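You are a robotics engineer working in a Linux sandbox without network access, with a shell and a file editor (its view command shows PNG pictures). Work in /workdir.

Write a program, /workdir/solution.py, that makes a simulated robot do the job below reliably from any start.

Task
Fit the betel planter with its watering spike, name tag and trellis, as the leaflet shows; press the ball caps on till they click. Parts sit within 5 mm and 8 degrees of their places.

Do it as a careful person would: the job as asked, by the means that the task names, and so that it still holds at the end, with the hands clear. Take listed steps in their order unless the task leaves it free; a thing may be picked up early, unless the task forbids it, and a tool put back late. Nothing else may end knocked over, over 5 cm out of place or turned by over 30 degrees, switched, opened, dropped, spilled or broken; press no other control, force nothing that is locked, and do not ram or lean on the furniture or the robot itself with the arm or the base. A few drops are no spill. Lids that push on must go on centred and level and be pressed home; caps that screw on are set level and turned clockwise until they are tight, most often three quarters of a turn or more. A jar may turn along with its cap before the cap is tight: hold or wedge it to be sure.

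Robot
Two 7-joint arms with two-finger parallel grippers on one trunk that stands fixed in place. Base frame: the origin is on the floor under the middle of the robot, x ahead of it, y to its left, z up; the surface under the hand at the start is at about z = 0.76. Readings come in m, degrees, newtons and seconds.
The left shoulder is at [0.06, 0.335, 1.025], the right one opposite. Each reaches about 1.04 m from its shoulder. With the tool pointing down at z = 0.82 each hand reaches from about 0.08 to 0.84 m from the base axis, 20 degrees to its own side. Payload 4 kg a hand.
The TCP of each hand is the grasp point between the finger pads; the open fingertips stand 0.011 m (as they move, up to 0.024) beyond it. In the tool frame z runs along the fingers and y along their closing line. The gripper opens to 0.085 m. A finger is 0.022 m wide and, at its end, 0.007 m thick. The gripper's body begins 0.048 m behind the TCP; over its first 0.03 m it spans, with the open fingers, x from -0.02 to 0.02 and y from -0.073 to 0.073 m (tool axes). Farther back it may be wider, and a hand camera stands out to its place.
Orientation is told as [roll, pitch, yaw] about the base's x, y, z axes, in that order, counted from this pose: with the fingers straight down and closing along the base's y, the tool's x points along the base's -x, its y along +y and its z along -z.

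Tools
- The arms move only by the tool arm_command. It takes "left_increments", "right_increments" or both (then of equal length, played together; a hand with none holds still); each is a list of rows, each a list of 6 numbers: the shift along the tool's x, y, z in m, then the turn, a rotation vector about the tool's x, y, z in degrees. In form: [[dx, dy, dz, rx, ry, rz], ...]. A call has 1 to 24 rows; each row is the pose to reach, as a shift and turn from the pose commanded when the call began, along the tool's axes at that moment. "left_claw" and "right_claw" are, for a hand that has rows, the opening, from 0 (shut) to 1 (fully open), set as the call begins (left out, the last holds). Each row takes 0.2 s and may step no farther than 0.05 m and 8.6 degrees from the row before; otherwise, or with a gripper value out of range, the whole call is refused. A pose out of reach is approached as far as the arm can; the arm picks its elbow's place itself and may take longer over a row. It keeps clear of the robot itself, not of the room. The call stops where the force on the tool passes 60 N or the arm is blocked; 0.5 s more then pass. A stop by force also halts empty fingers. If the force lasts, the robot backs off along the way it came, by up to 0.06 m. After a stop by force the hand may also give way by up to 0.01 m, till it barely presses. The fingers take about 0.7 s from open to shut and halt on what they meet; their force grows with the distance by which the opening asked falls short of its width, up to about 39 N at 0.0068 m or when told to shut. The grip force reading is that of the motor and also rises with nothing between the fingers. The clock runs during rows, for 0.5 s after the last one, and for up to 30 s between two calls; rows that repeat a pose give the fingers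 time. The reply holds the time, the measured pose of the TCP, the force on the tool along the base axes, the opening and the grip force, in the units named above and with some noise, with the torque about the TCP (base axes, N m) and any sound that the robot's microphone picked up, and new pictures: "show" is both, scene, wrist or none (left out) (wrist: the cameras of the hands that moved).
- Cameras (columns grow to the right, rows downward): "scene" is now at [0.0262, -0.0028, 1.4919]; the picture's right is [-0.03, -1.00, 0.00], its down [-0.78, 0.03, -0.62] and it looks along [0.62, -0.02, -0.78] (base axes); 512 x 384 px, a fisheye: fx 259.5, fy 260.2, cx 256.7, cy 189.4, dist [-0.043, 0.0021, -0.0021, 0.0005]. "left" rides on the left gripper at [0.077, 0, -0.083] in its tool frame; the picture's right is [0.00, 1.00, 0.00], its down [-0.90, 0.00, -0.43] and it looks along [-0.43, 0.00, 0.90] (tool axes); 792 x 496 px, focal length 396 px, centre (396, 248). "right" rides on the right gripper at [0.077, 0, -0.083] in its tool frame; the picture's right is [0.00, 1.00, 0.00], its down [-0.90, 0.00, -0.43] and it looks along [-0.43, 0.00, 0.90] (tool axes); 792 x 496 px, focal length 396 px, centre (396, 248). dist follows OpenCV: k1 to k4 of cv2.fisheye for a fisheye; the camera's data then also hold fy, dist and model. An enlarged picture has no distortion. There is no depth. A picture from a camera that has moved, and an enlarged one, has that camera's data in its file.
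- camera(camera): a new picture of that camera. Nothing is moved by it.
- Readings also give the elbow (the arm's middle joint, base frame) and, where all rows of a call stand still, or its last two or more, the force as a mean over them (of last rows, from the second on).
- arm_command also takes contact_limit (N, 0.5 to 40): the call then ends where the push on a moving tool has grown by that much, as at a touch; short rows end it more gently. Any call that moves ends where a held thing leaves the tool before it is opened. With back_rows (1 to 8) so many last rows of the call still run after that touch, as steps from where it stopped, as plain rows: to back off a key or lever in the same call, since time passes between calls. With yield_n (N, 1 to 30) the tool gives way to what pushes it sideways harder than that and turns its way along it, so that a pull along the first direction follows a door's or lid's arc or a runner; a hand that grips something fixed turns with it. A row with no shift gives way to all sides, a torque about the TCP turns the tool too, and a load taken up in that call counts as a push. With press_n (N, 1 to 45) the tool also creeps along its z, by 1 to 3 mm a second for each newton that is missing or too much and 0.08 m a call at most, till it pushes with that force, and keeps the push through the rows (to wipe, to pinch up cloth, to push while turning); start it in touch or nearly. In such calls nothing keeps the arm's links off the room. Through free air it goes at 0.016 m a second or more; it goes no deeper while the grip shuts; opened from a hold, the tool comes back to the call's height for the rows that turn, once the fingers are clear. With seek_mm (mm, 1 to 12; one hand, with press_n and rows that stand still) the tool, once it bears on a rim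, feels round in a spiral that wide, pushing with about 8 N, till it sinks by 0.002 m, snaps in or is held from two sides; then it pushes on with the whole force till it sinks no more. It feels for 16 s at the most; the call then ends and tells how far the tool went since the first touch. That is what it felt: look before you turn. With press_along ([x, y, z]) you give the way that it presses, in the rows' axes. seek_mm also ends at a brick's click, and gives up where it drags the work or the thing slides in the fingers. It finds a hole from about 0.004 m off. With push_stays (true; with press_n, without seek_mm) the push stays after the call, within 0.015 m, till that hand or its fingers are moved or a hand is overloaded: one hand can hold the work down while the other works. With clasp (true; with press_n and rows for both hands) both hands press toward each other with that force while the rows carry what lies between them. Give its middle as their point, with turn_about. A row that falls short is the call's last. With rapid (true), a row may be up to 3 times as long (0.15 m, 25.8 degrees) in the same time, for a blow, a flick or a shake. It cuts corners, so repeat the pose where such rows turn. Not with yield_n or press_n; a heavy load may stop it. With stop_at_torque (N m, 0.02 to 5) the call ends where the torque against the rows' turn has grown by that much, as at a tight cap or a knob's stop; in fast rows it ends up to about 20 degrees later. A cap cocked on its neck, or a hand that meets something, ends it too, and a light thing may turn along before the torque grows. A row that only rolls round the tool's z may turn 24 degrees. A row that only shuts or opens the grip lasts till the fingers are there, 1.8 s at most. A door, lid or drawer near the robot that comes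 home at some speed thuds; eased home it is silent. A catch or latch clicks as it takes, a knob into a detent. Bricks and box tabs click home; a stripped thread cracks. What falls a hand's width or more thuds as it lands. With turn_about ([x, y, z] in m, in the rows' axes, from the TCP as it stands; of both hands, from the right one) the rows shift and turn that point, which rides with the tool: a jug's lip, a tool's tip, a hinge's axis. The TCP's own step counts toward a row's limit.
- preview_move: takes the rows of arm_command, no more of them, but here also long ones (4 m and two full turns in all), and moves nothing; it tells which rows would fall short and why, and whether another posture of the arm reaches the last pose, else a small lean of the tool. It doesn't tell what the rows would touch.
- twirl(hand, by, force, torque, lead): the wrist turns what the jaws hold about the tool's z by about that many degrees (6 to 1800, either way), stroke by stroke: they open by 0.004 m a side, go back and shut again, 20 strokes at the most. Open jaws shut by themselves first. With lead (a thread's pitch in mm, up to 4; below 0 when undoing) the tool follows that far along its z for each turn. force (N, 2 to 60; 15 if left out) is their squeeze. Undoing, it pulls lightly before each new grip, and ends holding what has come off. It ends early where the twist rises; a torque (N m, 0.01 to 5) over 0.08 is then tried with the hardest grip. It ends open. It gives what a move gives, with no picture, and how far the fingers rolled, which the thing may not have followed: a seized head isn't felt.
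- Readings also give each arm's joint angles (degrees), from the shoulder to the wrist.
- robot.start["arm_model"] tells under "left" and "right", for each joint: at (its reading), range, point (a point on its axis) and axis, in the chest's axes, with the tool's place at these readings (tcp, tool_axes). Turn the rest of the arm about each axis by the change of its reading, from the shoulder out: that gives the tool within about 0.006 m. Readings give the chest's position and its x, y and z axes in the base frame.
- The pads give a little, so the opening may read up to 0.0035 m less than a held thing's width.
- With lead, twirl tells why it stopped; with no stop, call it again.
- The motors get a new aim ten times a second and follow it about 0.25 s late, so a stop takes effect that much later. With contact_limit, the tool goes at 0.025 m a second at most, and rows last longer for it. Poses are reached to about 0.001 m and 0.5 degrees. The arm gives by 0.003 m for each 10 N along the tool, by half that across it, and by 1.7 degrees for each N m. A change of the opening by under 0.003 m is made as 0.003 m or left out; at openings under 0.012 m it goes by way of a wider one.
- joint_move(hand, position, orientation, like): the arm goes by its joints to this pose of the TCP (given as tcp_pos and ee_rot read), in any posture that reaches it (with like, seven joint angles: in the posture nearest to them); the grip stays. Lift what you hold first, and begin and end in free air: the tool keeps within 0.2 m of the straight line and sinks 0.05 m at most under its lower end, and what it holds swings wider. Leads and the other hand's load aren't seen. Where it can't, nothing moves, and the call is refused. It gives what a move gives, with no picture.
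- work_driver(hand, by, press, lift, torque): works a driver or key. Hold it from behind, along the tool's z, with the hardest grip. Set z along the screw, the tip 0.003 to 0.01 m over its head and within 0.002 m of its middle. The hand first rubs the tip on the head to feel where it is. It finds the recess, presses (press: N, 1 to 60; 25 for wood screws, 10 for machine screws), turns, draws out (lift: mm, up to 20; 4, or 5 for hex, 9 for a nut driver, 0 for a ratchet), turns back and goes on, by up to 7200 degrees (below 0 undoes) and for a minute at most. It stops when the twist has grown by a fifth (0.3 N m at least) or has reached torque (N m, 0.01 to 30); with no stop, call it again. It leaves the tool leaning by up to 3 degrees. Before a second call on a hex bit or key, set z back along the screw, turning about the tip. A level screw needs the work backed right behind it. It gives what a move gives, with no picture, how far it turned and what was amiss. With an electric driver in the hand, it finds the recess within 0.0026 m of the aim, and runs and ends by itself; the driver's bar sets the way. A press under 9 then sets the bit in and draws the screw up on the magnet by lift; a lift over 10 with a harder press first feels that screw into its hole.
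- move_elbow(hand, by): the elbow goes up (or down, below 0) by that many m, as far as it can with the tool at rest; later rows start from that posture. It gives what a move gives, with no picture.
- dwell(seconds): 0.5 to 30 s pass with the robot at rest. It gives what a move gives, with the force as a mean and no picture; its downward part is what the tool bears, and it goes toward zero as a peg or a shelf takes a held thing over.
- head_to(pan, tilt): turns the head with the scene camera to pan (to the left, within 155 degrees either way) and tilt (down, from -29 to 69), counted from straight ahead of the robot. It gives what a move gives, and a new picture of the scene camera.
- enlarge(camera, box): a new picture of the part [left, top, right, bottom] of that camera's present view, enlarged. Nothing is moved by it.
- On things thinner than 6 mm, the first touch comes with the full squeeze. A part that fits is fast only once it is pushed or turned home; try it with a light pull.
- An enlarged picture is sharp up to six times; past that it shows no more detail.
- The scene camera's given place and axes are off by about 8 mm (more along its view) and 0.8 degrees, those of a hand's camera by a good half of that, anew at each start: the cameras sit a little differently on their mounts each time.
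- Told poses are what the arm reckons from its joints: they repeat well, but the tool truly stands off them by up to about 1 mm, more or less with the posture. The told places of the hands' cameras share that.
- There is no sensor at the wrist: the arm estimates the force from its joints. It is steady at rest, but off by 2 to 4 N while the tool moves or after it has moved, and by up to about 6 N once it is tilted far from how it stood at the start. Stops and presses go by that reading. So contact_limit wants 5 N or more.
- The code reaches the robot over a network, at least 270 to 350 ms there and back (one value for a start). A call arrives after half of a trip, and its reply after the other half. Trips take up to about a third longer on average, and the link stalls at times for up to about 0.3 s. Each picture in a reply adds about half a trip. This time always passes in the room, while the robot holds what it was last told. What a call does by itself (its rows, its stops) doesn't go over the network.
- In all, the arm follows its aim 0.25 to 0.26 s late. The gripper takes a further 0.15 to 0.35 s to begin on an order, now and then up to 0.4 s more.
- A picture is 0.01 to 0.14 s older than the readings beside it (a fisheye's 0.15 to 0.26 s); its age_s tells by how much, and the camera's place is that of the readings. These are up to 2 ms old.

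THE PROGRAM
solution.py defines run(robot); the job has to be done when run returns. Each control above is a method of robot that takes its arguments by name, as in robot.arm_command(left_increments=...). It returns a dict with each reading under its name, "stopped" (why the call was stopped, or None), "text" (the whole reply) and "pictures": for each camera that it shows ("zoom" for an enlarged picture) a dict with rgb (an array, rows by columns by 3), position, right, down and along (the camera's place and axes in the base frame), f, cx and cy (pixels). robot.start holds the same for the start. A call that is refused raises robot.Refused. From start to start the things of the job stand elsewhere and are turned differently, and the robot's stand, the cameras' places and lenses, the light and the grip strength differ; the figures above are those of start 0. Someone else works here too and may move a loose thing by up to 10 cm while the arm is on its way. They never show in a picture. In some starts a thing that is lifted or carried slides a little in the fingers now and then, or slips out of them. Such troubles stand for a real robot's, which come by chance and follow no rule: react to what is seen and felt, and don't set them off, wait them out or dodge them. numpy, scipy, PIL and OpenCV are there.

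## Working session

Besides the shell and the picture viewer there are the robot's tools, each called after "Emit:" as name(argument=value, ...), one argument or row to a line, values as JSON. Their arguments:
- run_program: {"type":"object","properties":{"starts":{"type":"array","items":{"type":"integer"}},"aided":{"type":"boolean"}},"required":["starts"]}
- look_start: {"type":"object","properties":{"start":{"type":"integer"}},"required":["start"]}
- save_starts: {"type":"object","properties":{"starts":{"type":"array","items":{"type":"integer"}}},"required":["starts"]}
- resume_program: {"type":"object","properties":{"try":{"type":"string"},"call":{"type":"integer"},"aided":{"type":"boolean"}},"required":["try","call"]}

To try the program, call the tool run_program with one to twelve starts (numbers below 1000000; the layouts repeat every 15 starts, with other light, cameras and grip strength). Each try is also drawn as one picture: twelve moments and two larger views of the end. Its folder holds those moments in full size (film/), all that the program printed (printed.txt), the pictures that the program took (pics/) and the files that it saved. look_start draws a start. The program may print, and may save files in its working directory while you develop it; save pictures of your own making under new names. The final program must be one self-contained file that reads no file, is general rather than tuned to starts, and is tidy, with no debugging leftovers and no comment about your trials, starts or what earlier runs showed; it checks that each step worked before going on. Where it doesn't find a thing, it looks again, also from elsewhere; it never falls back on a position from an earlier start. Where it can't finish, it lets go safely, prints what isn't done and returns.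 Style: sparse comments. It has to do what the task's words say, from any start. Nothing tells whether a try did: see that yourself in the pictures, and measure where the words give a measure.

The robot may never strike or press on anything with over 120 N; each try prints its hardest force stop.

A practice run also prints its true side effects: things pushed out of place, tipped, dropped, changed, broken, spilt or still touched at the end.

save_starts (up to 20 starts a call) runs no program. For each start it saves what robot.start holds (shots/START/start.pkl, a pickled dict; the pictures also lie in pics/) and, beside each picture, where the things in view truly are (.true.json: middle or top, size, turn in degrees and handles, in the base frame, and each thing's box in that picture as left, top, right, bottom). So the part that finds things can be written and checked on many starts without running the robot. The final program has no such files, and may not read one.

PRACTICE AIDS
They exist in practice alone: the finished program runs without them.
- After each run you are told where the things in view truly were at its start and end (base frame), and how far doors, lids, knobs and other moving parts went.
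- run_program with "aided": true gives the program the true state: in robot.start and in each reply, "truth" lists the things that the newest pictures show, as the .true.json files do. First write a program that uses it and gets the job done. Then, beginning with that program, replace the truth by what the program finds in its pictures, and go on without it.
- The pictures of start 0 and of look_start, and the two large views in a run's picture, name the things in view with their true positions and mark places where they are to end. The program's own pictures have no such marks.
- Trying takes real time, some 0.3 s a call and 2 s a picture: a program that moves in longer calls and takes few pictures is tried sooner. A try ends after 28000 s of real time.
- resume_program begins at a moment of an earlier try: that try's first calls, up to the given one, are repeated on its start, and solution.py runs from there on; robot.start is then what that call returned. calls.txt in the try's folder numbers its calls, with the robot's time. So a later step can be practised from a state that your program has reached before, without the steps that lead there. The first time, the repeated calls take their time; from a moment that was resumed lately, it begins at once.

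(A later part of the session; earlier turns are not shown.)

View /workdir/runs/024_start35/film.png

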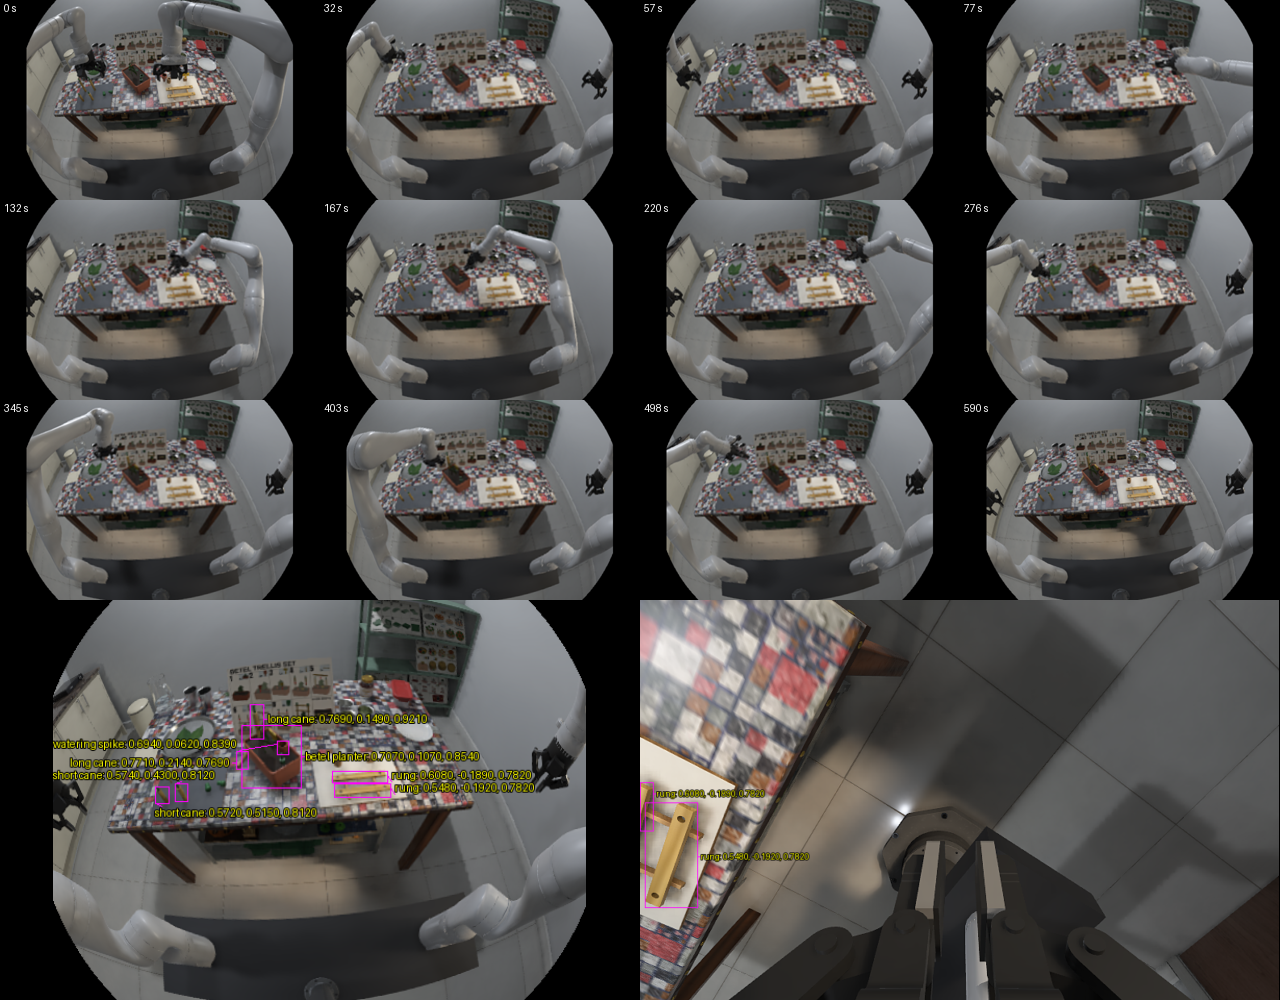

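```bash
cd /workdir && wc -l src/* && cat src/e_job.py
```

```text
   90 src/a_geometry.py
  229 src/b_shapes.py
  306 src/c_vision.py
  259 src/d_arm.py
  675 src/e_job.py
   57 src/z_dev.py
 1616 total
# ---------------------------------------------------------------- the table


class World:
    """What is known of the table. keep_out holds spaces that the arms avoid but that hide nothing."""

    def __init__(self):
        self.table = 0.76
        self.fixed, self.loose, self.mounted = {}, [], []
        self.keep_out = {'unknown': Thing('unknown', frame((0.38, 0, self.table)))}

    @property
    def solids(self):
        return [*self.fixed.values(), *self.loose, *self.mounted]

    @property
    def things(self):
        return [*self.solids, *self.keep_out.values()]

    def room(self, hands, balls, ignoring=None):
        P = balls[:, :3] @ hands[..., :3, :3].swapaxes(-1, -2) + hands[..., None, :3, 3]
        return clearance(P, balls[:, 3], [t for t in self.things if t is not ignoring], self.table).min(-1)

    def put_planter(self, pose):
        if 'planter' not in self.fixed:
            self.fixed.update(planter=Thing('planter', pose), plant=Thing('plant', pose))
        change = pose @ inv(self.fixed['planter'].pose)
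        for thing in (self.fixed['planter'], self.fixed['plant'], *self.mounted):
            thing.pose = change @ thing.pose

    def find(self, kind, views, count=1):
        levels = [self.table + {'planter': 0, 'rack': 0, 'rung': 14}.get(kind, 5) * MM]
        others = [thing for thing in self.solids if kind in PARTS or thing.kind != kind]
        if kind == 'planter':
            others = self.loose
        found = find(kind, views, others, self.table, levels, count, lambda p: 0.33 < p[0] < 1 and abs(p[1]) < 0.85)
        if kind in PARTS and len(found) < count:
            planter = self.fixed['planter']
            found += find(kind, views, others + found, self.table, [self.table + 78 * MM], count - len(found),
                          lambda p: norm(p - planter.centre) < 0.14)
        log('find', kind, *[f'{t.support:.2f} {(t.centre / MM).round(1)} t{np.arccos(t.pose[2, 2].clip(-1, 1)) / DEG:.0f}' for t in found])  #dev
        return found

    def count(self, kind):
        return sum(part.kind == kind and part.sure for part in self.loose + self.mounted)

    def gone(self, thing, views):
        """True if the views should show the thing and do not, or if it was only a guess."""
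        if sum(len(view.outline(thing, self.solids)[0]) for view in views) < 40:
            return False
        others = [other for other in self.solids if other is not thing]
        support = fit(Thing(thing.kind, thing.pose), views, others, (2, 2, 2, 1, 1, 2), reach=3 * MM)
        if support < 0.55: log('gone?', thing.kind, support)  #dev
        return support < 0.45 or not thing.sure

    def take_stock(self, views, in_hand=None):
        """Checks the things that the views should show, and looks in them for those that are missing."""
        if 'planter' not in self.fixed or self.gone(self.fixed['planter'], views):
            for planter in self.find('planter', views):
                self.put_planter(planter.pose)
        if 'planter' not in self.fixed:
            return
        if 'rack' not in self.fixed or self.gone(self.fixed['rack'], views):
            self.fixed.update(('rack', rack) for rack in self.find('rack', views))
        self.loose = [part for part in self.loose if not self.gone(part, views)]
        for kind, count in PARTS.items():
            missing = count - self.count(kind) - (kind == in_hand)
            if missing > 0:
                self.loose += self.find(kind, views, missing)
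        canes = [[part.pose[:3, 3] for part in self.loose if part.kind == kind and part.pose[2, 2] > 0.98]
                 for kind in ('long cane', 'short cane')]
        if len(canes[0]) == len(canes[1]) == 2:
            back, front = np.mean(canes, 1)
            heading = spin(np.arctan2(*(back - front)[1::-1]) / DEG - 90)
            self.fixed['stand'] = Thing('stand', frame((*(back + front)[:2] / 2, self.table)) @ heading
                                        @ offset(*-np.mean(STAND_PEGS, 0)))

    def on_brink(self, part):
        """True for a part that lies on the cane board, so near its edge that a jolt would roll it off."""
        if 'stand' not in self.fixed:
            return False
        x, y, z = np.abs(apply(inv(self.fixed['stand'].pose), part.centre)) / MM
        return z > 15 and -8 < max(x - 150, y - 110) < 3

    def free_spots(self, radius):
        """Level places in easy reach with that much free room round them."""
        ring = np.array([spin(a)[:3, 0] * r for a in range(0, 360, 20) for r in np.linspace(0, radius, 6)])
        for x, y in itertools.product((0.58, 0.54, 0.62, 0.66), np.arange(-0.4, 0.41, 0.04)):
            for level in (self.table, self.table + 8 * MM):
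                P = ring + (x, y, level)
                borne = clearance(P - 2 * MM * UP, 0, self.solids, self.table).max() < 0
                if borne and clearance(P + 6 * MM * UP, 0, self.things, self.table).min() > 5 * MM:
                    yield np.array([x, y, level])


class Seat:
    """A part's place: depth under the mouths, which are (thing, point on it in mm).

    The part is let go at one of the heights shy above its place; the tag slides home where the leaves bar the hand.
    """

    def __init__(self, kind, depth, *mouths):
        self.kind, self.depth, self.mouths = kind, depth * MM, mouths
        self.shy = MM * np.array({'tag': [-1, 12, 20, 26], 'spike': [-1, 14], 'cap': [1.5]}.get(kind, [-1]))
        self.part, self.clicked = Thing(kind, self.pose), False

    @property
    def entries(self):
        return np.array([apply(thing.pose, np.array(point) * MM) for thing, point in self.mouths])

    @property
    def pose(self):
        entries = self.entries
        along = entries[1] - entries[0] if len(entries) == 2 else self.mouths[0][0].pose[:3, 0]
        return frame(entries.mean(0) - UP * self.depth) @ spin(np.arctan2(along[1], along[0]) / DEG)

    @property
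    def poses(self):
        return self.pose @ turns(self.kind)

    def misfit(self, pose):
        """How far a part in that pose is above its place and beside it, at its worst foot."""
        feet = apply(pose, [(x * MM, 0, 0) for x in (PEGS if self.kind == 'rung' else [0])])
        d = feet[:, None] - (self.entries - UP * self.depth)
        return d[..., 2].mean(1).max(), norm(d[..., :2]).min(1).max()


class Layby:
    """A spot where a part is laid down, in any of its low resting attitudes, to be taken again."""

    depth, shy = 0.0, np.zeros(1)

    def __init__(self, kind, spot):
        shape, self.poses = SHAPES[kind], []
        for (roll, tilt, yaws), sign in itertools.product(LOOKS[kind][1], (1, -1)):
            height = -((shape.corners - shape.centre) @ resting_axes(roll, tilt, 0)[2]).min()
            if height < 0.02 and tilt < 100 and yaws and (sign > 0 or roll or tilt):
                self.poses += [frame(spot + UP * (height + 1.5 * MM), resting_axes(roll * sign, tilt * sign, yaw))
                               @ frame(-shape.centre) for yaw in range(0, 360, 30)]
        self.poses = np.array(self.poses)


# ---------------------------------------------------------------- the job

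# Per kind, the ways to grip it: the place between the pads (closing along its y), the width in mm, and a cost.
GRIPS = {
    'spike': [(offset(z=56), 36, 0), (offset(z=21), 15.6, 3)],
    'tag': [(offset(x, 0, 68 + abs(x) / 3), 4, abs(x) / 20) for x in (0, -10, 10, -18, 18)]
           + [(offset(z=68) @ spin(90), 46, 5)],
    'long cane': [(offset(z=99), 17, 0), (offset(z=60), 17, 2)],
    'short cane': [(offset(z=60), 17, 0)],
    'rung': [(offset(x, 0, 4), 22, abs(x) / 25) for x in (0, -40, 40)],
    'cap': [(offset(z=20.5), 22.6, 0)],
}
# How far in mm the fingertips reach past that place, how far it lies off the pads' middle, and a cost.
BITES = [(12, 0, 0), (8, 0, 0.3), (6, 5, 0.7), (6, -5, 0.7), (5, 0, 1), (2.5, 0, 2.5), (1, 0, 4)]
OPEN_TO_TAKE, OPEN_TO_LEAVE, LIFT = 14 * MM, 8 * MM, 55 * MM

Plan = collections.namedtuple('Plan', 'cost arm part pose hand width q')
Placing = collections.namedtuple('Placing', 'pose shy q')


def grasps(kind):
    """(cost, the hand's pose on the part, the width between the pads), the best first."""
    found = []
    for (place, width, cost), tilt, (past, off, shallow) in itertools.product(GRIPS[kind], range(-180, 180, 10), BITES):
        if past > 4 or not SHAPES[kind].round.all():
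            hidden_foot = 'cane' in kind and 28 < tilt < 58
            hand = place @ hand_pose((0, 0, 0), 0, tilt) @ offset(off, 0, past - finger_reach(width * MM) / MM)
            found.append((cost + shallow + hidden_foot + abs(tilt - 5) / 35, hand, width * MM))
    return sorted(found, key=lambda grasp: grasp[0])


def nudges(kind):
    """Shifts in mm at which a part is lowered till it finds its opening, the likeliest first."""
    step, spread = ((4, 0.6), (2.2, 1.2)) if kind == 'tag' else ((2, 2), (2.5, 1.3))
    grid = np.array(list(itertools.product(range(-4, 5), repeat=2))) * step
    return grid[np.argsort(norm(grid / spread))[:17]]


class Job:
    def __init__(self, robot):
        self.world = World()
        self.left, self.right = self.arms = [Arm(robot, name, self.world) for name in ('left', 'right')]
        self.arm, self.seats, self.doubt = self.right, [], None

    # ------------------------------------------------------------ looking

    def park(self):
        side = self.arm.chain.side
        if not self.arm.visit([hand_pose((0.3, 0.58 * side, self.world.table + 0.34), 55 * side, 5)]):
            raise NoWay(f'the {self.arm.name} arm cannot be moved aside')

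    def use(self, arm):
        if arm is not self.arm:
            self.park()
            self.arm = arm

    def tour(self, arm):
        self.use(arm)
        arm.jaws(FULLY_OPEN)
        side, views = arm.chain.side, []
        for x, y, z, heading, tilt in ((0.52, 0.47, 0.33, 70, 5), (0.62, 0.42, 0.33, 0, 25), (0.55, 0.28, 0.3, -15, 55),
                                       (0.62, 0.1, 0.33, 0, 25), (0.6, 0.2, 0.3, -80, 5)):
< truncated lines 241-414 >
...t has to lie much as planned."""
        part, planned = plan.part, Thing(plan.part.kind, plan.pose)
        others = [thing for thing in self.world.solids if thing is not part]
        part.close_ups = part.close_ups[-3:] + views
        refine(part, part.close_ups, others)
        support = fit(Thing(part.kind, part.pose), views[-1:], others, (0.2,) * 6, reach=2 * MM)
        log('before taking', support, (part.centre - planned.centre) / MM, np.arccos(part.pose[2, 2].clip(-1, 1)) / DEG)  #dev
        for view in views: shot(view, [part], others, 'take')  #dev
        if support < 0.4:
            self.world.loose.remove(part)
            self.doubt = planned.centre
            raise Failed(f'the {part.kind} is not where it was')
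        part.sure |= support > 0.6
        if norm(part.centre - planned.centre) > 8 * MM or norm(part.pose[2, :3] - plan.pose[2, :3]) > 8 * DEG:
            raise Failed(f'the {part.kind} lies otherwise than was thought')

    def take(self, plan):
        _, arm, part, part.pose, hand, width, q = plan
        log('PLAN', part.kind, plan.cost, arm.name, 'tilt', np.arctan2(hand[0, 2] + hand[1, 2], -hand[2, 2]) / DEG, 'at', (hand[:3, 3] / MM).round(), 'tool', (part.pose @ hand)[:3, 2])  #dev
        self.use(arm)
        arm.jaws(width + OPEN_TO_TAKE)
        above = part.pose @ hand @ offset(z=-100)
        self.confirm(plan, self.look_round([(part, (part.pose @ hand @ offset(z=12))[:3, 3])], above, q))
        arm.move(above, part.pose @ hand @ offset(z=-55))
        self.confirm(plan, [arm.look()])
        self.world.loose.remove(part)
        self.doubt = part.centre
        goal = part.pose @ hand
        arm.line(goal, step=5 * MM, contact_limit=8)
        if norm((arm.pose - goal)[:3, 3]) < 3 * MM:
            arm.jaws(0)
        log('gap', arm.gap / MM, width / MM)  #dev
        if abs(arm.gap - width) > min(3 * MM, width / 2):
            arm.jaws(width + OPEN_TO_TAKE)
            arm.line(goal @ offset(z=-80))
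            raise Failed(f'the {part.kind} was not caught')
        arm.hold, self.doubt = Hold(part.kind, inv(arm.pose) @ part.pose, width), None
        arm.move(shifted(goal, UP * LIFT), step=0.012)

    def laybys(self, kind, near):
        for margin in (0.05, 0.02):
            spots = sorted(self.world.free_spots(SHAPES[kind].radius + margin), key=lambda spot: norm(spot - near))
            yield from (Layby(kind, spot) for spot in spots[:4:3])

    def move_aside(self, part):
        """Lays the part down where it is free and easy to take; False if there is no way to."""
        for layby in self.laybys(part.kind, part.centre):
            if plan := self.plan(part, layby):
                self.take(plan)
                self.lay_down([layby])
                return True
        return False

    def fetch(self, seat):
        """Takes a part for the seat; one that lies awkwardly is only laid down better."""
        parts = [part for part in self.world.loose if part.kind == seat.kind]
        if not parts:
            raise Lost(f'no loose {seat.kind} is to be seen')
        parts.sort(key=lambda part: norm(part.centre - seat.pose[:3, 3]) - part.sure)
        for part in parts:
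            if plan := self.plan(part, seat):
                return self.take(plan)
        if not any(self.move_aside(part) for part in parts):
            self.doubt = parts[0].centre
            raise NoWay(f'the {seat.kind} cannot be reached')

    # ------------------------------------------------------------ placing

    def holding(self):
        arm = self.arm
        if arm.hold and arm.gap < arm.hold.width - min(4 * MM, arm.hold.width / 2):
            log('DROPPED', arm.gap / MM)  #dev
            arm.hold, self.doubt = None, arm.pose[:3, 3]
        return arm.hold is not None

    def release(self):
        arm = self.arm
        width, arm.hold = arm.hold.width, None
        arm.jaws(width + OPEN_TO_LEAVE)
        arm.move(arm.aim @ offset(z=-50), step=0.015)

    def easiest_placing(self, target):
        """Which of the target's poses the held part is best put into, from what height, in what posture; or None."""
        arm = self.arm
        for leeway in (0, 3 * MM):
            cost, q = self.placings(arm, target, arm.hold.anchor, arm.hold.width, leeway=leeway)
            cost += 0.5 * np.abs(q - arm.q).max(1)
            if np.isfinite(cost.min()):
                shy, pose = divmod(cost.argmin(), len(target.poses))
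                return Placing(pose, target.shy[shy], q[cost.argmin()])
        return None

    def lay_down(self, laybys=()):
        arm = self.arm
        for layby in itertools.chain(laybys, self.laybys(arm.hold.kind, arm.pose[:3, 3])):
            if placing := self.easiest_placing(layby):
                goal = layby.poses[placing.pose] @ inv(arm.hold.grip)
                above = shifted(goal, 0.03 * UP)
                log('LAY DOWN', goal[:3, 3], layby.poses[placing.pose][:3, 2])  #dev
                arm.travel(above, arm.posture(above, placing.q))
                arm.line(goal, step=4 * MM, contact_limit=8)
                self.doubt = goal[:3, 3]
                return self.release()
        raise NoWay(f'the {arm.hold.kind} cannot be laid down')

    def measure(self, seat, views):
        """Renews the poses of the things that bear the seat."""
        world = self.world
        for thing, _ in seat.mouths:
            seen, others = Thing(thing.kind, thing.pose), [t for t in world.solids if t is not thing]
            if thing.kind == 'planter':
                fit(seen, views, others, (5, 5, 2, 0.2, 0.2, 3), reach=7 * MM)
                support = fit(seen, views, others, (1.5, 1.5, 1.5, 0.1, 0.1, 1), reach=2 * MM, only=[GREEN])
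            else:
                fit(seen, views, others, (4, 4, 1, 1, 1, 1), reach=7 * MM)
                support = fit(seen, views, others, (1, 1, 0.5, 0.5, 0.5, 1), reach=2 * MM)
            log('measure', thing.kind, support, (seen.centre - thing.centre) / MM, rotvec(seen.pose[:3, :3] @ thing.pose[:3, :3].T) / DEG)  #dev
            for view in views: shot(view, [seen], others, 'target')  #dev
            if support < 0.3:
                self.doubt = world.fixed['planter'].centre
                raise Failed(f'the {thing.kind} is not where it was')
            if thing.kind == 'planter':
                world.put_planter(seen.pose)
            else:
                thing.pose = seen.pose

    def insert(self, seat):
        """Aims the held part at its seat and lowers it, a little aside each time that it meets a rim."""
        arm, placing = self.arm, self.easiest_placing(seat)
        if not placing:
            raise NoWay(f'the {seat.kind} cannot be brought to its place')

        def above(height, nudge=(0, 0)):
            if not self.holding():
                raise Failed(f'the {seat.kind} slipped out')
            return shifted(seat.poses[placing.pose] @ offset(*nudge) @ inv(arm.hold.grip), UP * height)

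        log('place', above(0)[:3, 2], 'shy', placing.shy / MM)  #dev
        marks, clear = [(thing, entry) for (thing, _), entry in zip(seat.mouths, seat.entries)], seat.depth + 0.012
        self.measure(seat, self.look_round(marks, above(clear + 0.006), placing.q))
        arm.move(above(clear + 0.006), above(clear))
        self.look_held()
        arm.sounds = ''
        for nudge in nudges(seat.kind):
            arm.move(above(clear, nudge))
            arm.line(above(placing.shy, nudge), step=4 * MM, contact_limit=8)
            high = (arm.pose - above(0))[2, 3]
            log('INSERT', seat.kind, nudge, 'high', high / MM, (arm.pose - above(0))[:2, 3] / MM)  #dev
            if seat.depth - high > min(0.35 * seat.depth, 0.0115) or 'snap' in arm.sounds:
                return
            clear = max(high, seat.depth) + 5 * MM
            arm.move(shifted(arm.aim, UP * (clear - high)), step=0.01)
        arm.move(above(seat.depth + 0.02))
        raise Failed(f'the {seat.kind} does not go in')

    def place(self, seat):
        arm = self.arm
        self.insert(seat)
        self.doubt = seat.pose[:3, 3]
        self.release()
        seat.clicked = 'snap' in arm.sounds
        if not self.check(seat, [arm.look()]):
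            raise Failed(f'the {seat.kind} does not sit in its place')
        self.doubt = None

    def pressing(self, seat):
        """The best arm to press the cap, the hand's pose as it touches, and the posture."""
        tilts, headings = np.array(list(itertools.product((0, 15, 30, 45, 60, 75), range(-180, 180, 20)))).T
        # A tilted hand sets the lower edge of its fingertips on the cap's axis, so that the cap stays level.
        hands = np.array([hand_pose(seat.pose[:3, 3] + 32.5 * MM * UP, heading, tilt)
                          @ offset(min(tilt, 10), 0, -finger_reach(0) / MM) for tilt, heading in zip(tilts, headings)])
        way, options = ways(hands, (), (0, 0.02, 0.04)), []
        for arm in self.arms:
            cost, q = arm.postures(way, self.world.room(way, hand_balls(0), seat.part).min(1))
            cost += tilts / 15 + 0.3 * np.abs(q - arm.q).max(1) + (arm is not self.arm)
            options.append((cost.min(), arm, hands[cost.argmin()], q[cost.argmin()]))
        cost, *best = min(options, key=lambda option: option[0])
        log('PRESS', best[0].name, cost, best[1][:3, 2])  #dev
        if np.isinf(cost):
            raise NoWay('the cap cannot be reached from above')
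        return best

    def press(self, seat):
        """Presses the cap from above with shut fingers, harder each time, till it snaps on."""
        arm, touch, q = self.pressing(seat)
        self.use(arm)
        arm.jaws(0)
        cap, hover = Thing('cap', shifted(seat.pose, 1.5 * MM * UP)), shifted(touch, 0.04 * UP)
        views = self.look_round([(seat.part, seat.part.centre)], hover, q)
        self.doubt, arm.sounds = seat.pose[:3, 3], ''
        support = fit(cap, views, [t for t in self.world.solids if t is not seat.part], (3, 3, 0.5, 0.2, 0.2, 1), 6 * MM)
        log('press aim', support, (cap.pose - seat.pose)[:3, 3] / MM)  #dev
        for view in views: shot(view, [cap], [t for t in self.world.solids if t is not seat.part], 'press')  #dev
        if support < 0.3:
            raise Failed('the cap is not on its pin')
        arm.move(hover)
        for ahead in (0, 2 * MM, -2 * MM):
            aim = shifted(touch, (cap.centre - seat.part.centre) * [1, 1, 0] + ahead * cross(touch[:3, 1], UP))
            arm.move(shifted(aim, 8 * MM * UP), shifted(aim, 3 * MM * UP), step=0.01)
            for force in (10, 16, 22, 28, 33, 39, 45):
                stopped = arm.press_down(force)
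                log('press', force, (arm.pose - aim)[:3, 3] / MM, rotvec(arm.pose[:3, :3] @ aim[:3, :3].T) / DEG, arm.reply[arm.name + '_force'], stopped)  #dev
                if stopped or 'snap' in arm.sounds or norm((arm.pose - aim)[:3, 3]) > 7 * MM:
                    break
            arm.move(shifted(arm.aim, 10 * MM * UP), step=2 * MM)
            if 'snap' in arm.sounds:
                seat.clicked, self.doubt = True, None
                break
        arm.move(hover)
        if not seat.clicked:
            raise Failed('the cap did not click')

    # ------------------------------------------------------------ the whole

    def done(self, seat):
        return seat.part in self.world.mounted and (seat.clicked or seat.kind != 'cap')

    def mount(self, seat):
        world, trouble = self.world, None
        for _ in range(12):
            try:
                if self.holding() and trouble and self.doubt is None:
                    with contextlib.suppress(NoWay):
                        self.lay_down()
                if self.doubt is not None or world.count(seat.kind) < PARTS[seat.kind]:
                    self.clear_up(seat)
                if not self.holding() and seat.part not in world.mounted:
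                    trouble = self.fetch(seat)
                if self.holding():
                    self.place(seat)
                if seat.part in world.mounted and not self.done(seat):
                    self.press(seat)
            except Failed as failure:
                log('FAILED', failure)  #dev
                if isinstance(failure, Lost) and isinstance(trouble, Lost):
                    raise
                trouble = failure
            if self.done(seat):
                return
        raise trouble or Failed(f'the {seat.kind} cannot be taken the right way')

    def secure_caps(self):
        for cap in [part for part in self.world.loose if part.kind == 'cap' and self.world.on_brink(part)]:
            log('SECURE', cap.centre)  #dev
            with contextlib.suppress(Failed):
                self.move_aside(cap)
            if self.holding():
                self.lay_down()
            if self.doubt is not None:
                self.world.take_stock(self.look_at(np.r_[self.doubt[:2], self.world.table + 0.03], 0.38))
                self.doubt = None

    def assemble(self):
        world = self.world
        self.survey()
        planter = world.fixed['planter']
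        far_first = sorted(PEGS, key=lambda x: -x * planter.pose[0, 0])
        lower = [Seat('long cane', 25, (planter, (x, 0, 115))) for x in far_first]
        joints = [(seat.part, (0, 0, 143)) for seat in lower]
        upper = [Seat('short cane', 25, joint) for joint in joints]
        tips = [(seat.part, (0, 0, 89)) for seat in upper]
        self.seats = [Seat('spike', 35, (planter, (*SOCKET, 80))), Seat('tag', 40.5, (planter, (*SLOT, 80.5))),
                      *lower, Seat('rung', 33, *joints), *upper, Seat('rung', 19, *tips),
                      *(Seat('cap', 11, tip) for tip in tips)]
        for seat in self.seats:
            if seat is lower[0]:
                self.secure_caps()
            self.mount(seat)
        views = self.look_at(planter.pose[:3, 3] + 0.16 * UP, 0.42, 30)
        for seat in self.seats:
            for view in views: shot(view, [seat.part], world.solids, 'final')  #dev
            if world.gone(seat.part, views):
                self.doubt = seat.part.centre
                self.mount(seat)

    def finish(self):
        """Puts down what is still held and takes the hand away."""
        with contextlib.suppress(Failed):
            if self.holding():
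                self.lay_down()
        with contextlib.suppress(Failed):
            if self.holding():
                self.arm.line(shifted(self.arm.aim, -0.4 * UP), step=5 * MM, contact_limit=6)
                self.release()
        with contextlib.suppress(Failed):
            self.park()


def run(robot):
    robot = Logged(robot)  #dev
    job = Job(robot)
    try:
        job.assemble()
        print('DONE', robot.time)  #dev
    except Failed as failure:
        left = [seat.kind for seat in job.seats if not job.done(seat)]
        print(f'Not finished: {failure}. Not fitted: {", ".join(left) or "all parts"}.')
    job.finish()
```

```bash
cd /workdir && sed -n 176,360p src/e_job.py
```

```text
    step, spread = ((4, 0.6), (2.2, 1.2)) if kind == 'tag' else ((2, 2), (2.5, 1.3))
    grid = np.array(list(itertools.product(range(-4, 5), repeat=2))) * step
    return grid[np.argsort(norm(grid / spread))[:17]]


class Job:
    def __init__(self, robot):
        self.world = World()
        self.left, self.right = self.arms = [Arm(robot, name, self.world) for name in ('left', 'right')]
        self.arm, self.seats, self.doubt = self.right, [], None

    # ------------------------------------------------------------ looking

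    def park(self):
        side = self.arm.chain.side
        if not self.arm.visit([hand_pose((0.3, 0.58 * side, self.world.table + 0.34), 55 * side, 5)]):
            raise NoWay(f'the {self.arm.name} arm cannot be moved aside')

    def use(self, arm):
        if arm is not self.arm:
            self.park()
            self.arm = arm

    def tour(self, arm):
        self.use(arm)
        arm.jaws(FULLY_OPEN)
        side, views = arm.chain.side, []
        for x, y, z, heading, tilt in ((0.52, 0.47, 0.33, 70, 5), (0.62, 0.42, 0.33, 0, 25), (0.55, 0.28, 0.3, -15, 55),
                                       (0.62, 0.1, 0.33, 0, 25), (0.6, 0.2, 0.3, -80, 5)):
            goals = [hand_pose((x, y * side, self.world.table + z + up), heading * side, tilt) for up in (0, 0.07, 0.13)]
            if arm.visit(goals, np.arange(3)):
                views.append(arm.look())
        return views

    def survey(self):
        world, views = self.world, []
        for arm in self.arms:
            views += self.tour(arm)
            arm.camera.white = white_balance([view for view in views if view.camera is arm.camera])
        pairs = common_marks(views)
        world.table = calibrate([arm.camera for arm in self.arms], pairs, world.table)
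        world.take_stock(views)
        for y in (0, 0.25, -0.25):
            if 'planter' not in world.fixed:
                world.take_stock(self.look_at(np.array([0.68, y, world.table]), 0.45))
        if 'planter' not in world.fixed:
            raise Failed('the planter is not to be seen')
        planter = world.fixed['planter'].pose[:3, 3]
        leaflet = leaflet_pose(pairs, world.table, planter[0] + 0.12)
        if leaflet is None:
            leaflet = frame(planter + 0.16 * EX) @ spin(25, EY)
        log('leaflet', leaflet[:3, 3], leaflet[:3, 0])  #dev
        world.keep_out = {'leaflet': Thing('leaflet', leaflet),
                          'clutter': Thing('clutter', frame((max(leaflet[0, 3] + 0.12, 0.95), 0, world.table)))}

    def look_at(self, point, distance, slant=0):
        """Pictures of a point from three sides: from above, or with slant more from the side."""
        arm, views = self.arm, []
        if not arm.hold and arm.gap < 0.04:
            arm.jaws(0.05)
        towards = np.arctan2(point[1] - 0.33 * arm.chain.side, point[0]) / DEG
        for heading, tilt in ((-30, 40), (0, 12), (30, 40)):
            goals, penalty = [], []
            for turned, tilted, farther in itertools.product((0, -25, 25), (0, 15, 30), (0, 0.08, 0.16)):
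                hand = hand_pose(point, towards + heading + turned, tilt + abs(slant - tilted))
                camera = hand @ arm.camera.on_hand
                goals.append(shifted(hand, point - camera[:3, 3] - (distance + farther) * camera[:3, 2]))
                penalty.append(abs(turned) / 25 + tilted / 15 + farther / 0.08)
            if arm.visit(goals, np.array(penalty)):
                views.append(arm.look())
        return views

    def sights(self, marks, hover, q):
        """For each (thing, point), a pose left and one right of hover from which the camera sees it well."""
        arm, side, chosen = self.arm, hover[:3, 1], []
        shifts = np.array([s * side + ahead * cross(side, UP) + up * UP for s in (-0.06, -0.035, 0.035, 0.06)
                           for ahead in np.arange(-0.16, 0.13, 0.04) for up in (0, 0.04, 0.08)])
        way = np.stack([shifted(np.tile(hover, (len(shifts), 1, 1)), shifts * s) for s in (1, 0.8, 0.6, 0.4, 0.2)], 1)
        room = self.world.room(way, arm.balls)
        postures, spare = arm.chain.solve(way[:, 0], np.tile(q, (len(way), 1)), 12, 0.2)
        usable = np.flatnonzero((room.min(1) > 2 * MM) & (room[:, 0] > 6 * MM) & (spare > 3))
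        for thing, point in marks:
            worth = np.zeros(len(shifts))
            for i in usable:
                view = arm.view_from(way[i, 0])
                view.fingers[:, 3] += 3 * MM
                P = view.outline(thing, self.world.solids, [GREEN] if arm.hold else None)[0]
                worth[i] = (norm(P - point) < 0.022).sum() / (1 + (norm(shifts[i]) / (0.14 if arm.hold else 0.07)) ** 2)
            for half in np.split(np.arange(len(shifts)), 2):
                if worth[half].max() > 3:
                    chosen.append(half[worth[half].argmax()])
        log('sights', *[(shifts[i] / MM).round() for i in chosen])  #dev
        return [(way[i, 0], postures[i]) for i in dict.fromkeys(chosen)] or [(hover, q)]

    def look_round(self, marks, hover, q):
        """Goes toward hover and takes pictures of the marks from beside it."""
        arm, views = self.arm, []
        for pose, posture in self.sights(marks, hover, arm.posture(hover, q)):
            if views:
                arm.move(hover, pose)
            else:
                arm.travel(pose, posture)
            views.append(arm.look())
        return views

    def look_held(self):
        """Renews where the held part's foot points; it may have sunk and tipped between the pads."""
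        hold, view, solids = self.arm.hold, self.arm.look(), self.world.solids
        view.held, taken, side = [], view.hand @ hold.anchor, view.hand[:3, 1]
        ahead = unit(cross(side, UP))
        pads = frame(apply(view.hand, 12 * MM * UP), np.stack([ahead, side, cross(ahead, side)], 1))

        def fitted(slide, slack):
            part = Thing(hold.kind, pads @ slide @ inv(pads) @ taken)
            support = fit(part, [view], solids, slack, 3 * MM, pivot=pads)
            log('in hand', support, (part.pose - taken)[:3, 3] @ pads[:3, :3] / MM, rotvec(part.pose[:3, :3] @ taken[:3, :3].T) @ pads[:3, :3] / DEG)  #dev
            return support * len(np.unique(view.project(view.outline(part, solids)[0]) // 4, axis=0)), part.pose

        proof, pose = fitted(np.eye(4), (0.2, 1.5, 0.2, 0.3 if hold.kind == 'tag' else 0.7, 0.2, 0.7))
        # A cap lies in the fingers' shadow and a tag is seen edge on: their outlines cannot tell a slide.
        if hold.kind not in ('cap', 'tag'):
            better, slid = max((fitted(offset(z=-4) @ spin(tipped, EY), (0.3, 1.5, 2, 0.7, 1.5, 0.7))
                                for tipped in (0, -3, 3)), key=lambda found: found[0])
            if better > 1.13 * proof:
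                log('SLID', better / max(proof, 1), (slid - taken)[:3, 3] @ pads[:3, :3] / MM, rotvec(slid[:3, :3] @ taken[:3, :3].T) @ pads[:3, :3] / DEG)  #dev
                pose = slid
        shot(view, [Thing(hold.kind, pose)], solids, 'held', anchor=hold.anchor)  #dev
        hold.grip = inv(view.hand) @ shifted(pose, UP * (taken - pose)[2, 3])

    def check(self, seat, views):
        """Looks for the part at its seat; True if it sits there. One that is hung up there counts as loose."""
        world, found = self.world, []
        world.mounted = [part for part in world.mounted if part is not seat.part]
        for high in np.arange(0, seat.depth + 5 * MM, 9 * MM):
            part = Thing(seat.kind, shifted(seat.pose, UP * high))
            fit(part, views, world.solids, (2, 2, 3, 2, 2, 2))
            found.append((fit(part, views, world.solids, (1, 1, 1, 1, 1, 1), reach=2 * MM) - high * 2, part))
        support, part = max(found, key=lambda f: f[0])
        high, aside = seat.misfit(part.pose)
        log('SEATED', seat.kind, support, high / MM, aside / MM)  #dev
        for view in views: shot(view, [part], world.solids, 'seated')  #dev
        if support > 0.4 and -8 * MM < high < 5 * MM and aside < 4.5 * MM:
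            seat.part.pose = seat.pose
            world.mounted.append(seat.part)
            return True
        if support > 0.3 and len(views) > 1 and refine(part, views, world.solids) > 0.5:
            world.loose.append(part)
        seat.clicked = False
        return False

    def clear_up(self, seat):
        """Looks again where something was not as expected, and everywhere if a part is still missing."""
        world, doubt, hold = self.world, self.doubt, self.arm.hold
        world.keep_out['seat'] = Thing(seat.kind, seat.pose)
        try:
            if doubt is not None and norm((doubt - seat.part.centre)[:2]) < 0.15 and not hold:
                self.check(seat, self.look_at(world.keep_out['seat'].centre, 0.3, 30))
            if doubt is not None and seat.part not in world.mounted:
                world.take_stock(self.look_at(np.r_[doubt[:2], world.table + 0.03], 0.38), hold and hold.kind)
            self.doubt = None
            for arm in sorted(self.arms, key=lambda arm: arm is not self.arm):
                if not hold and seat.part not in world.mounted and world.count(seat.kind) < PARTS[seat.kind]:
                    world.take_stock(self.tour(arm))
        finally:
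            del world.keep_out['seat']

    # ------------------------------------------------------------ taking

    def placings(self, arm, target, grip, width, part=None, leeway=0.0):
        """Cost and posture for putting a part into each pose of the target, for each height of letting go."""
        seated, ups = target.poses @ inv(grip), target.depth + np.array([0.005, 0.02])
        way = np.vstack([np.concatenate([ways(shifted(seated, UP * shy), (0, 0.02, 0.05), ((target.depth - shy) / 2,)),
                                         ways(seated, (), ups)], 1) for shy in target.shy])
        near, room = arm.chain.within_reach(way).all(1), np.zeros(len(way))
        room[near] = self.world.room(way[near], hand_balls(width, width + OPEN_TO_LEAVE), part).min(1) + leeway
        cost, q = arm.postures(way, room)
        return cost + np.repeat(target.shy, len(seated)) / 0.02, q

    def plan(self, part, target):
        """The easiest way to take the part so that it can be put into the target; None if there is none."""
        world, best, poses = self.world, None, part.pose @ turns(part.kind)
        options = [(cost + 8 * max(-part.centre[1] * arm.chain.side, 0), arm, hand, width)
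                   for cost, hand, width in grasps(part.kind) for arm in self.arms]
        for cost, arm, hand, width in sorted(options, key=lambda option: option[0]):
            if best and cost + 0.8 > best.cost:
```

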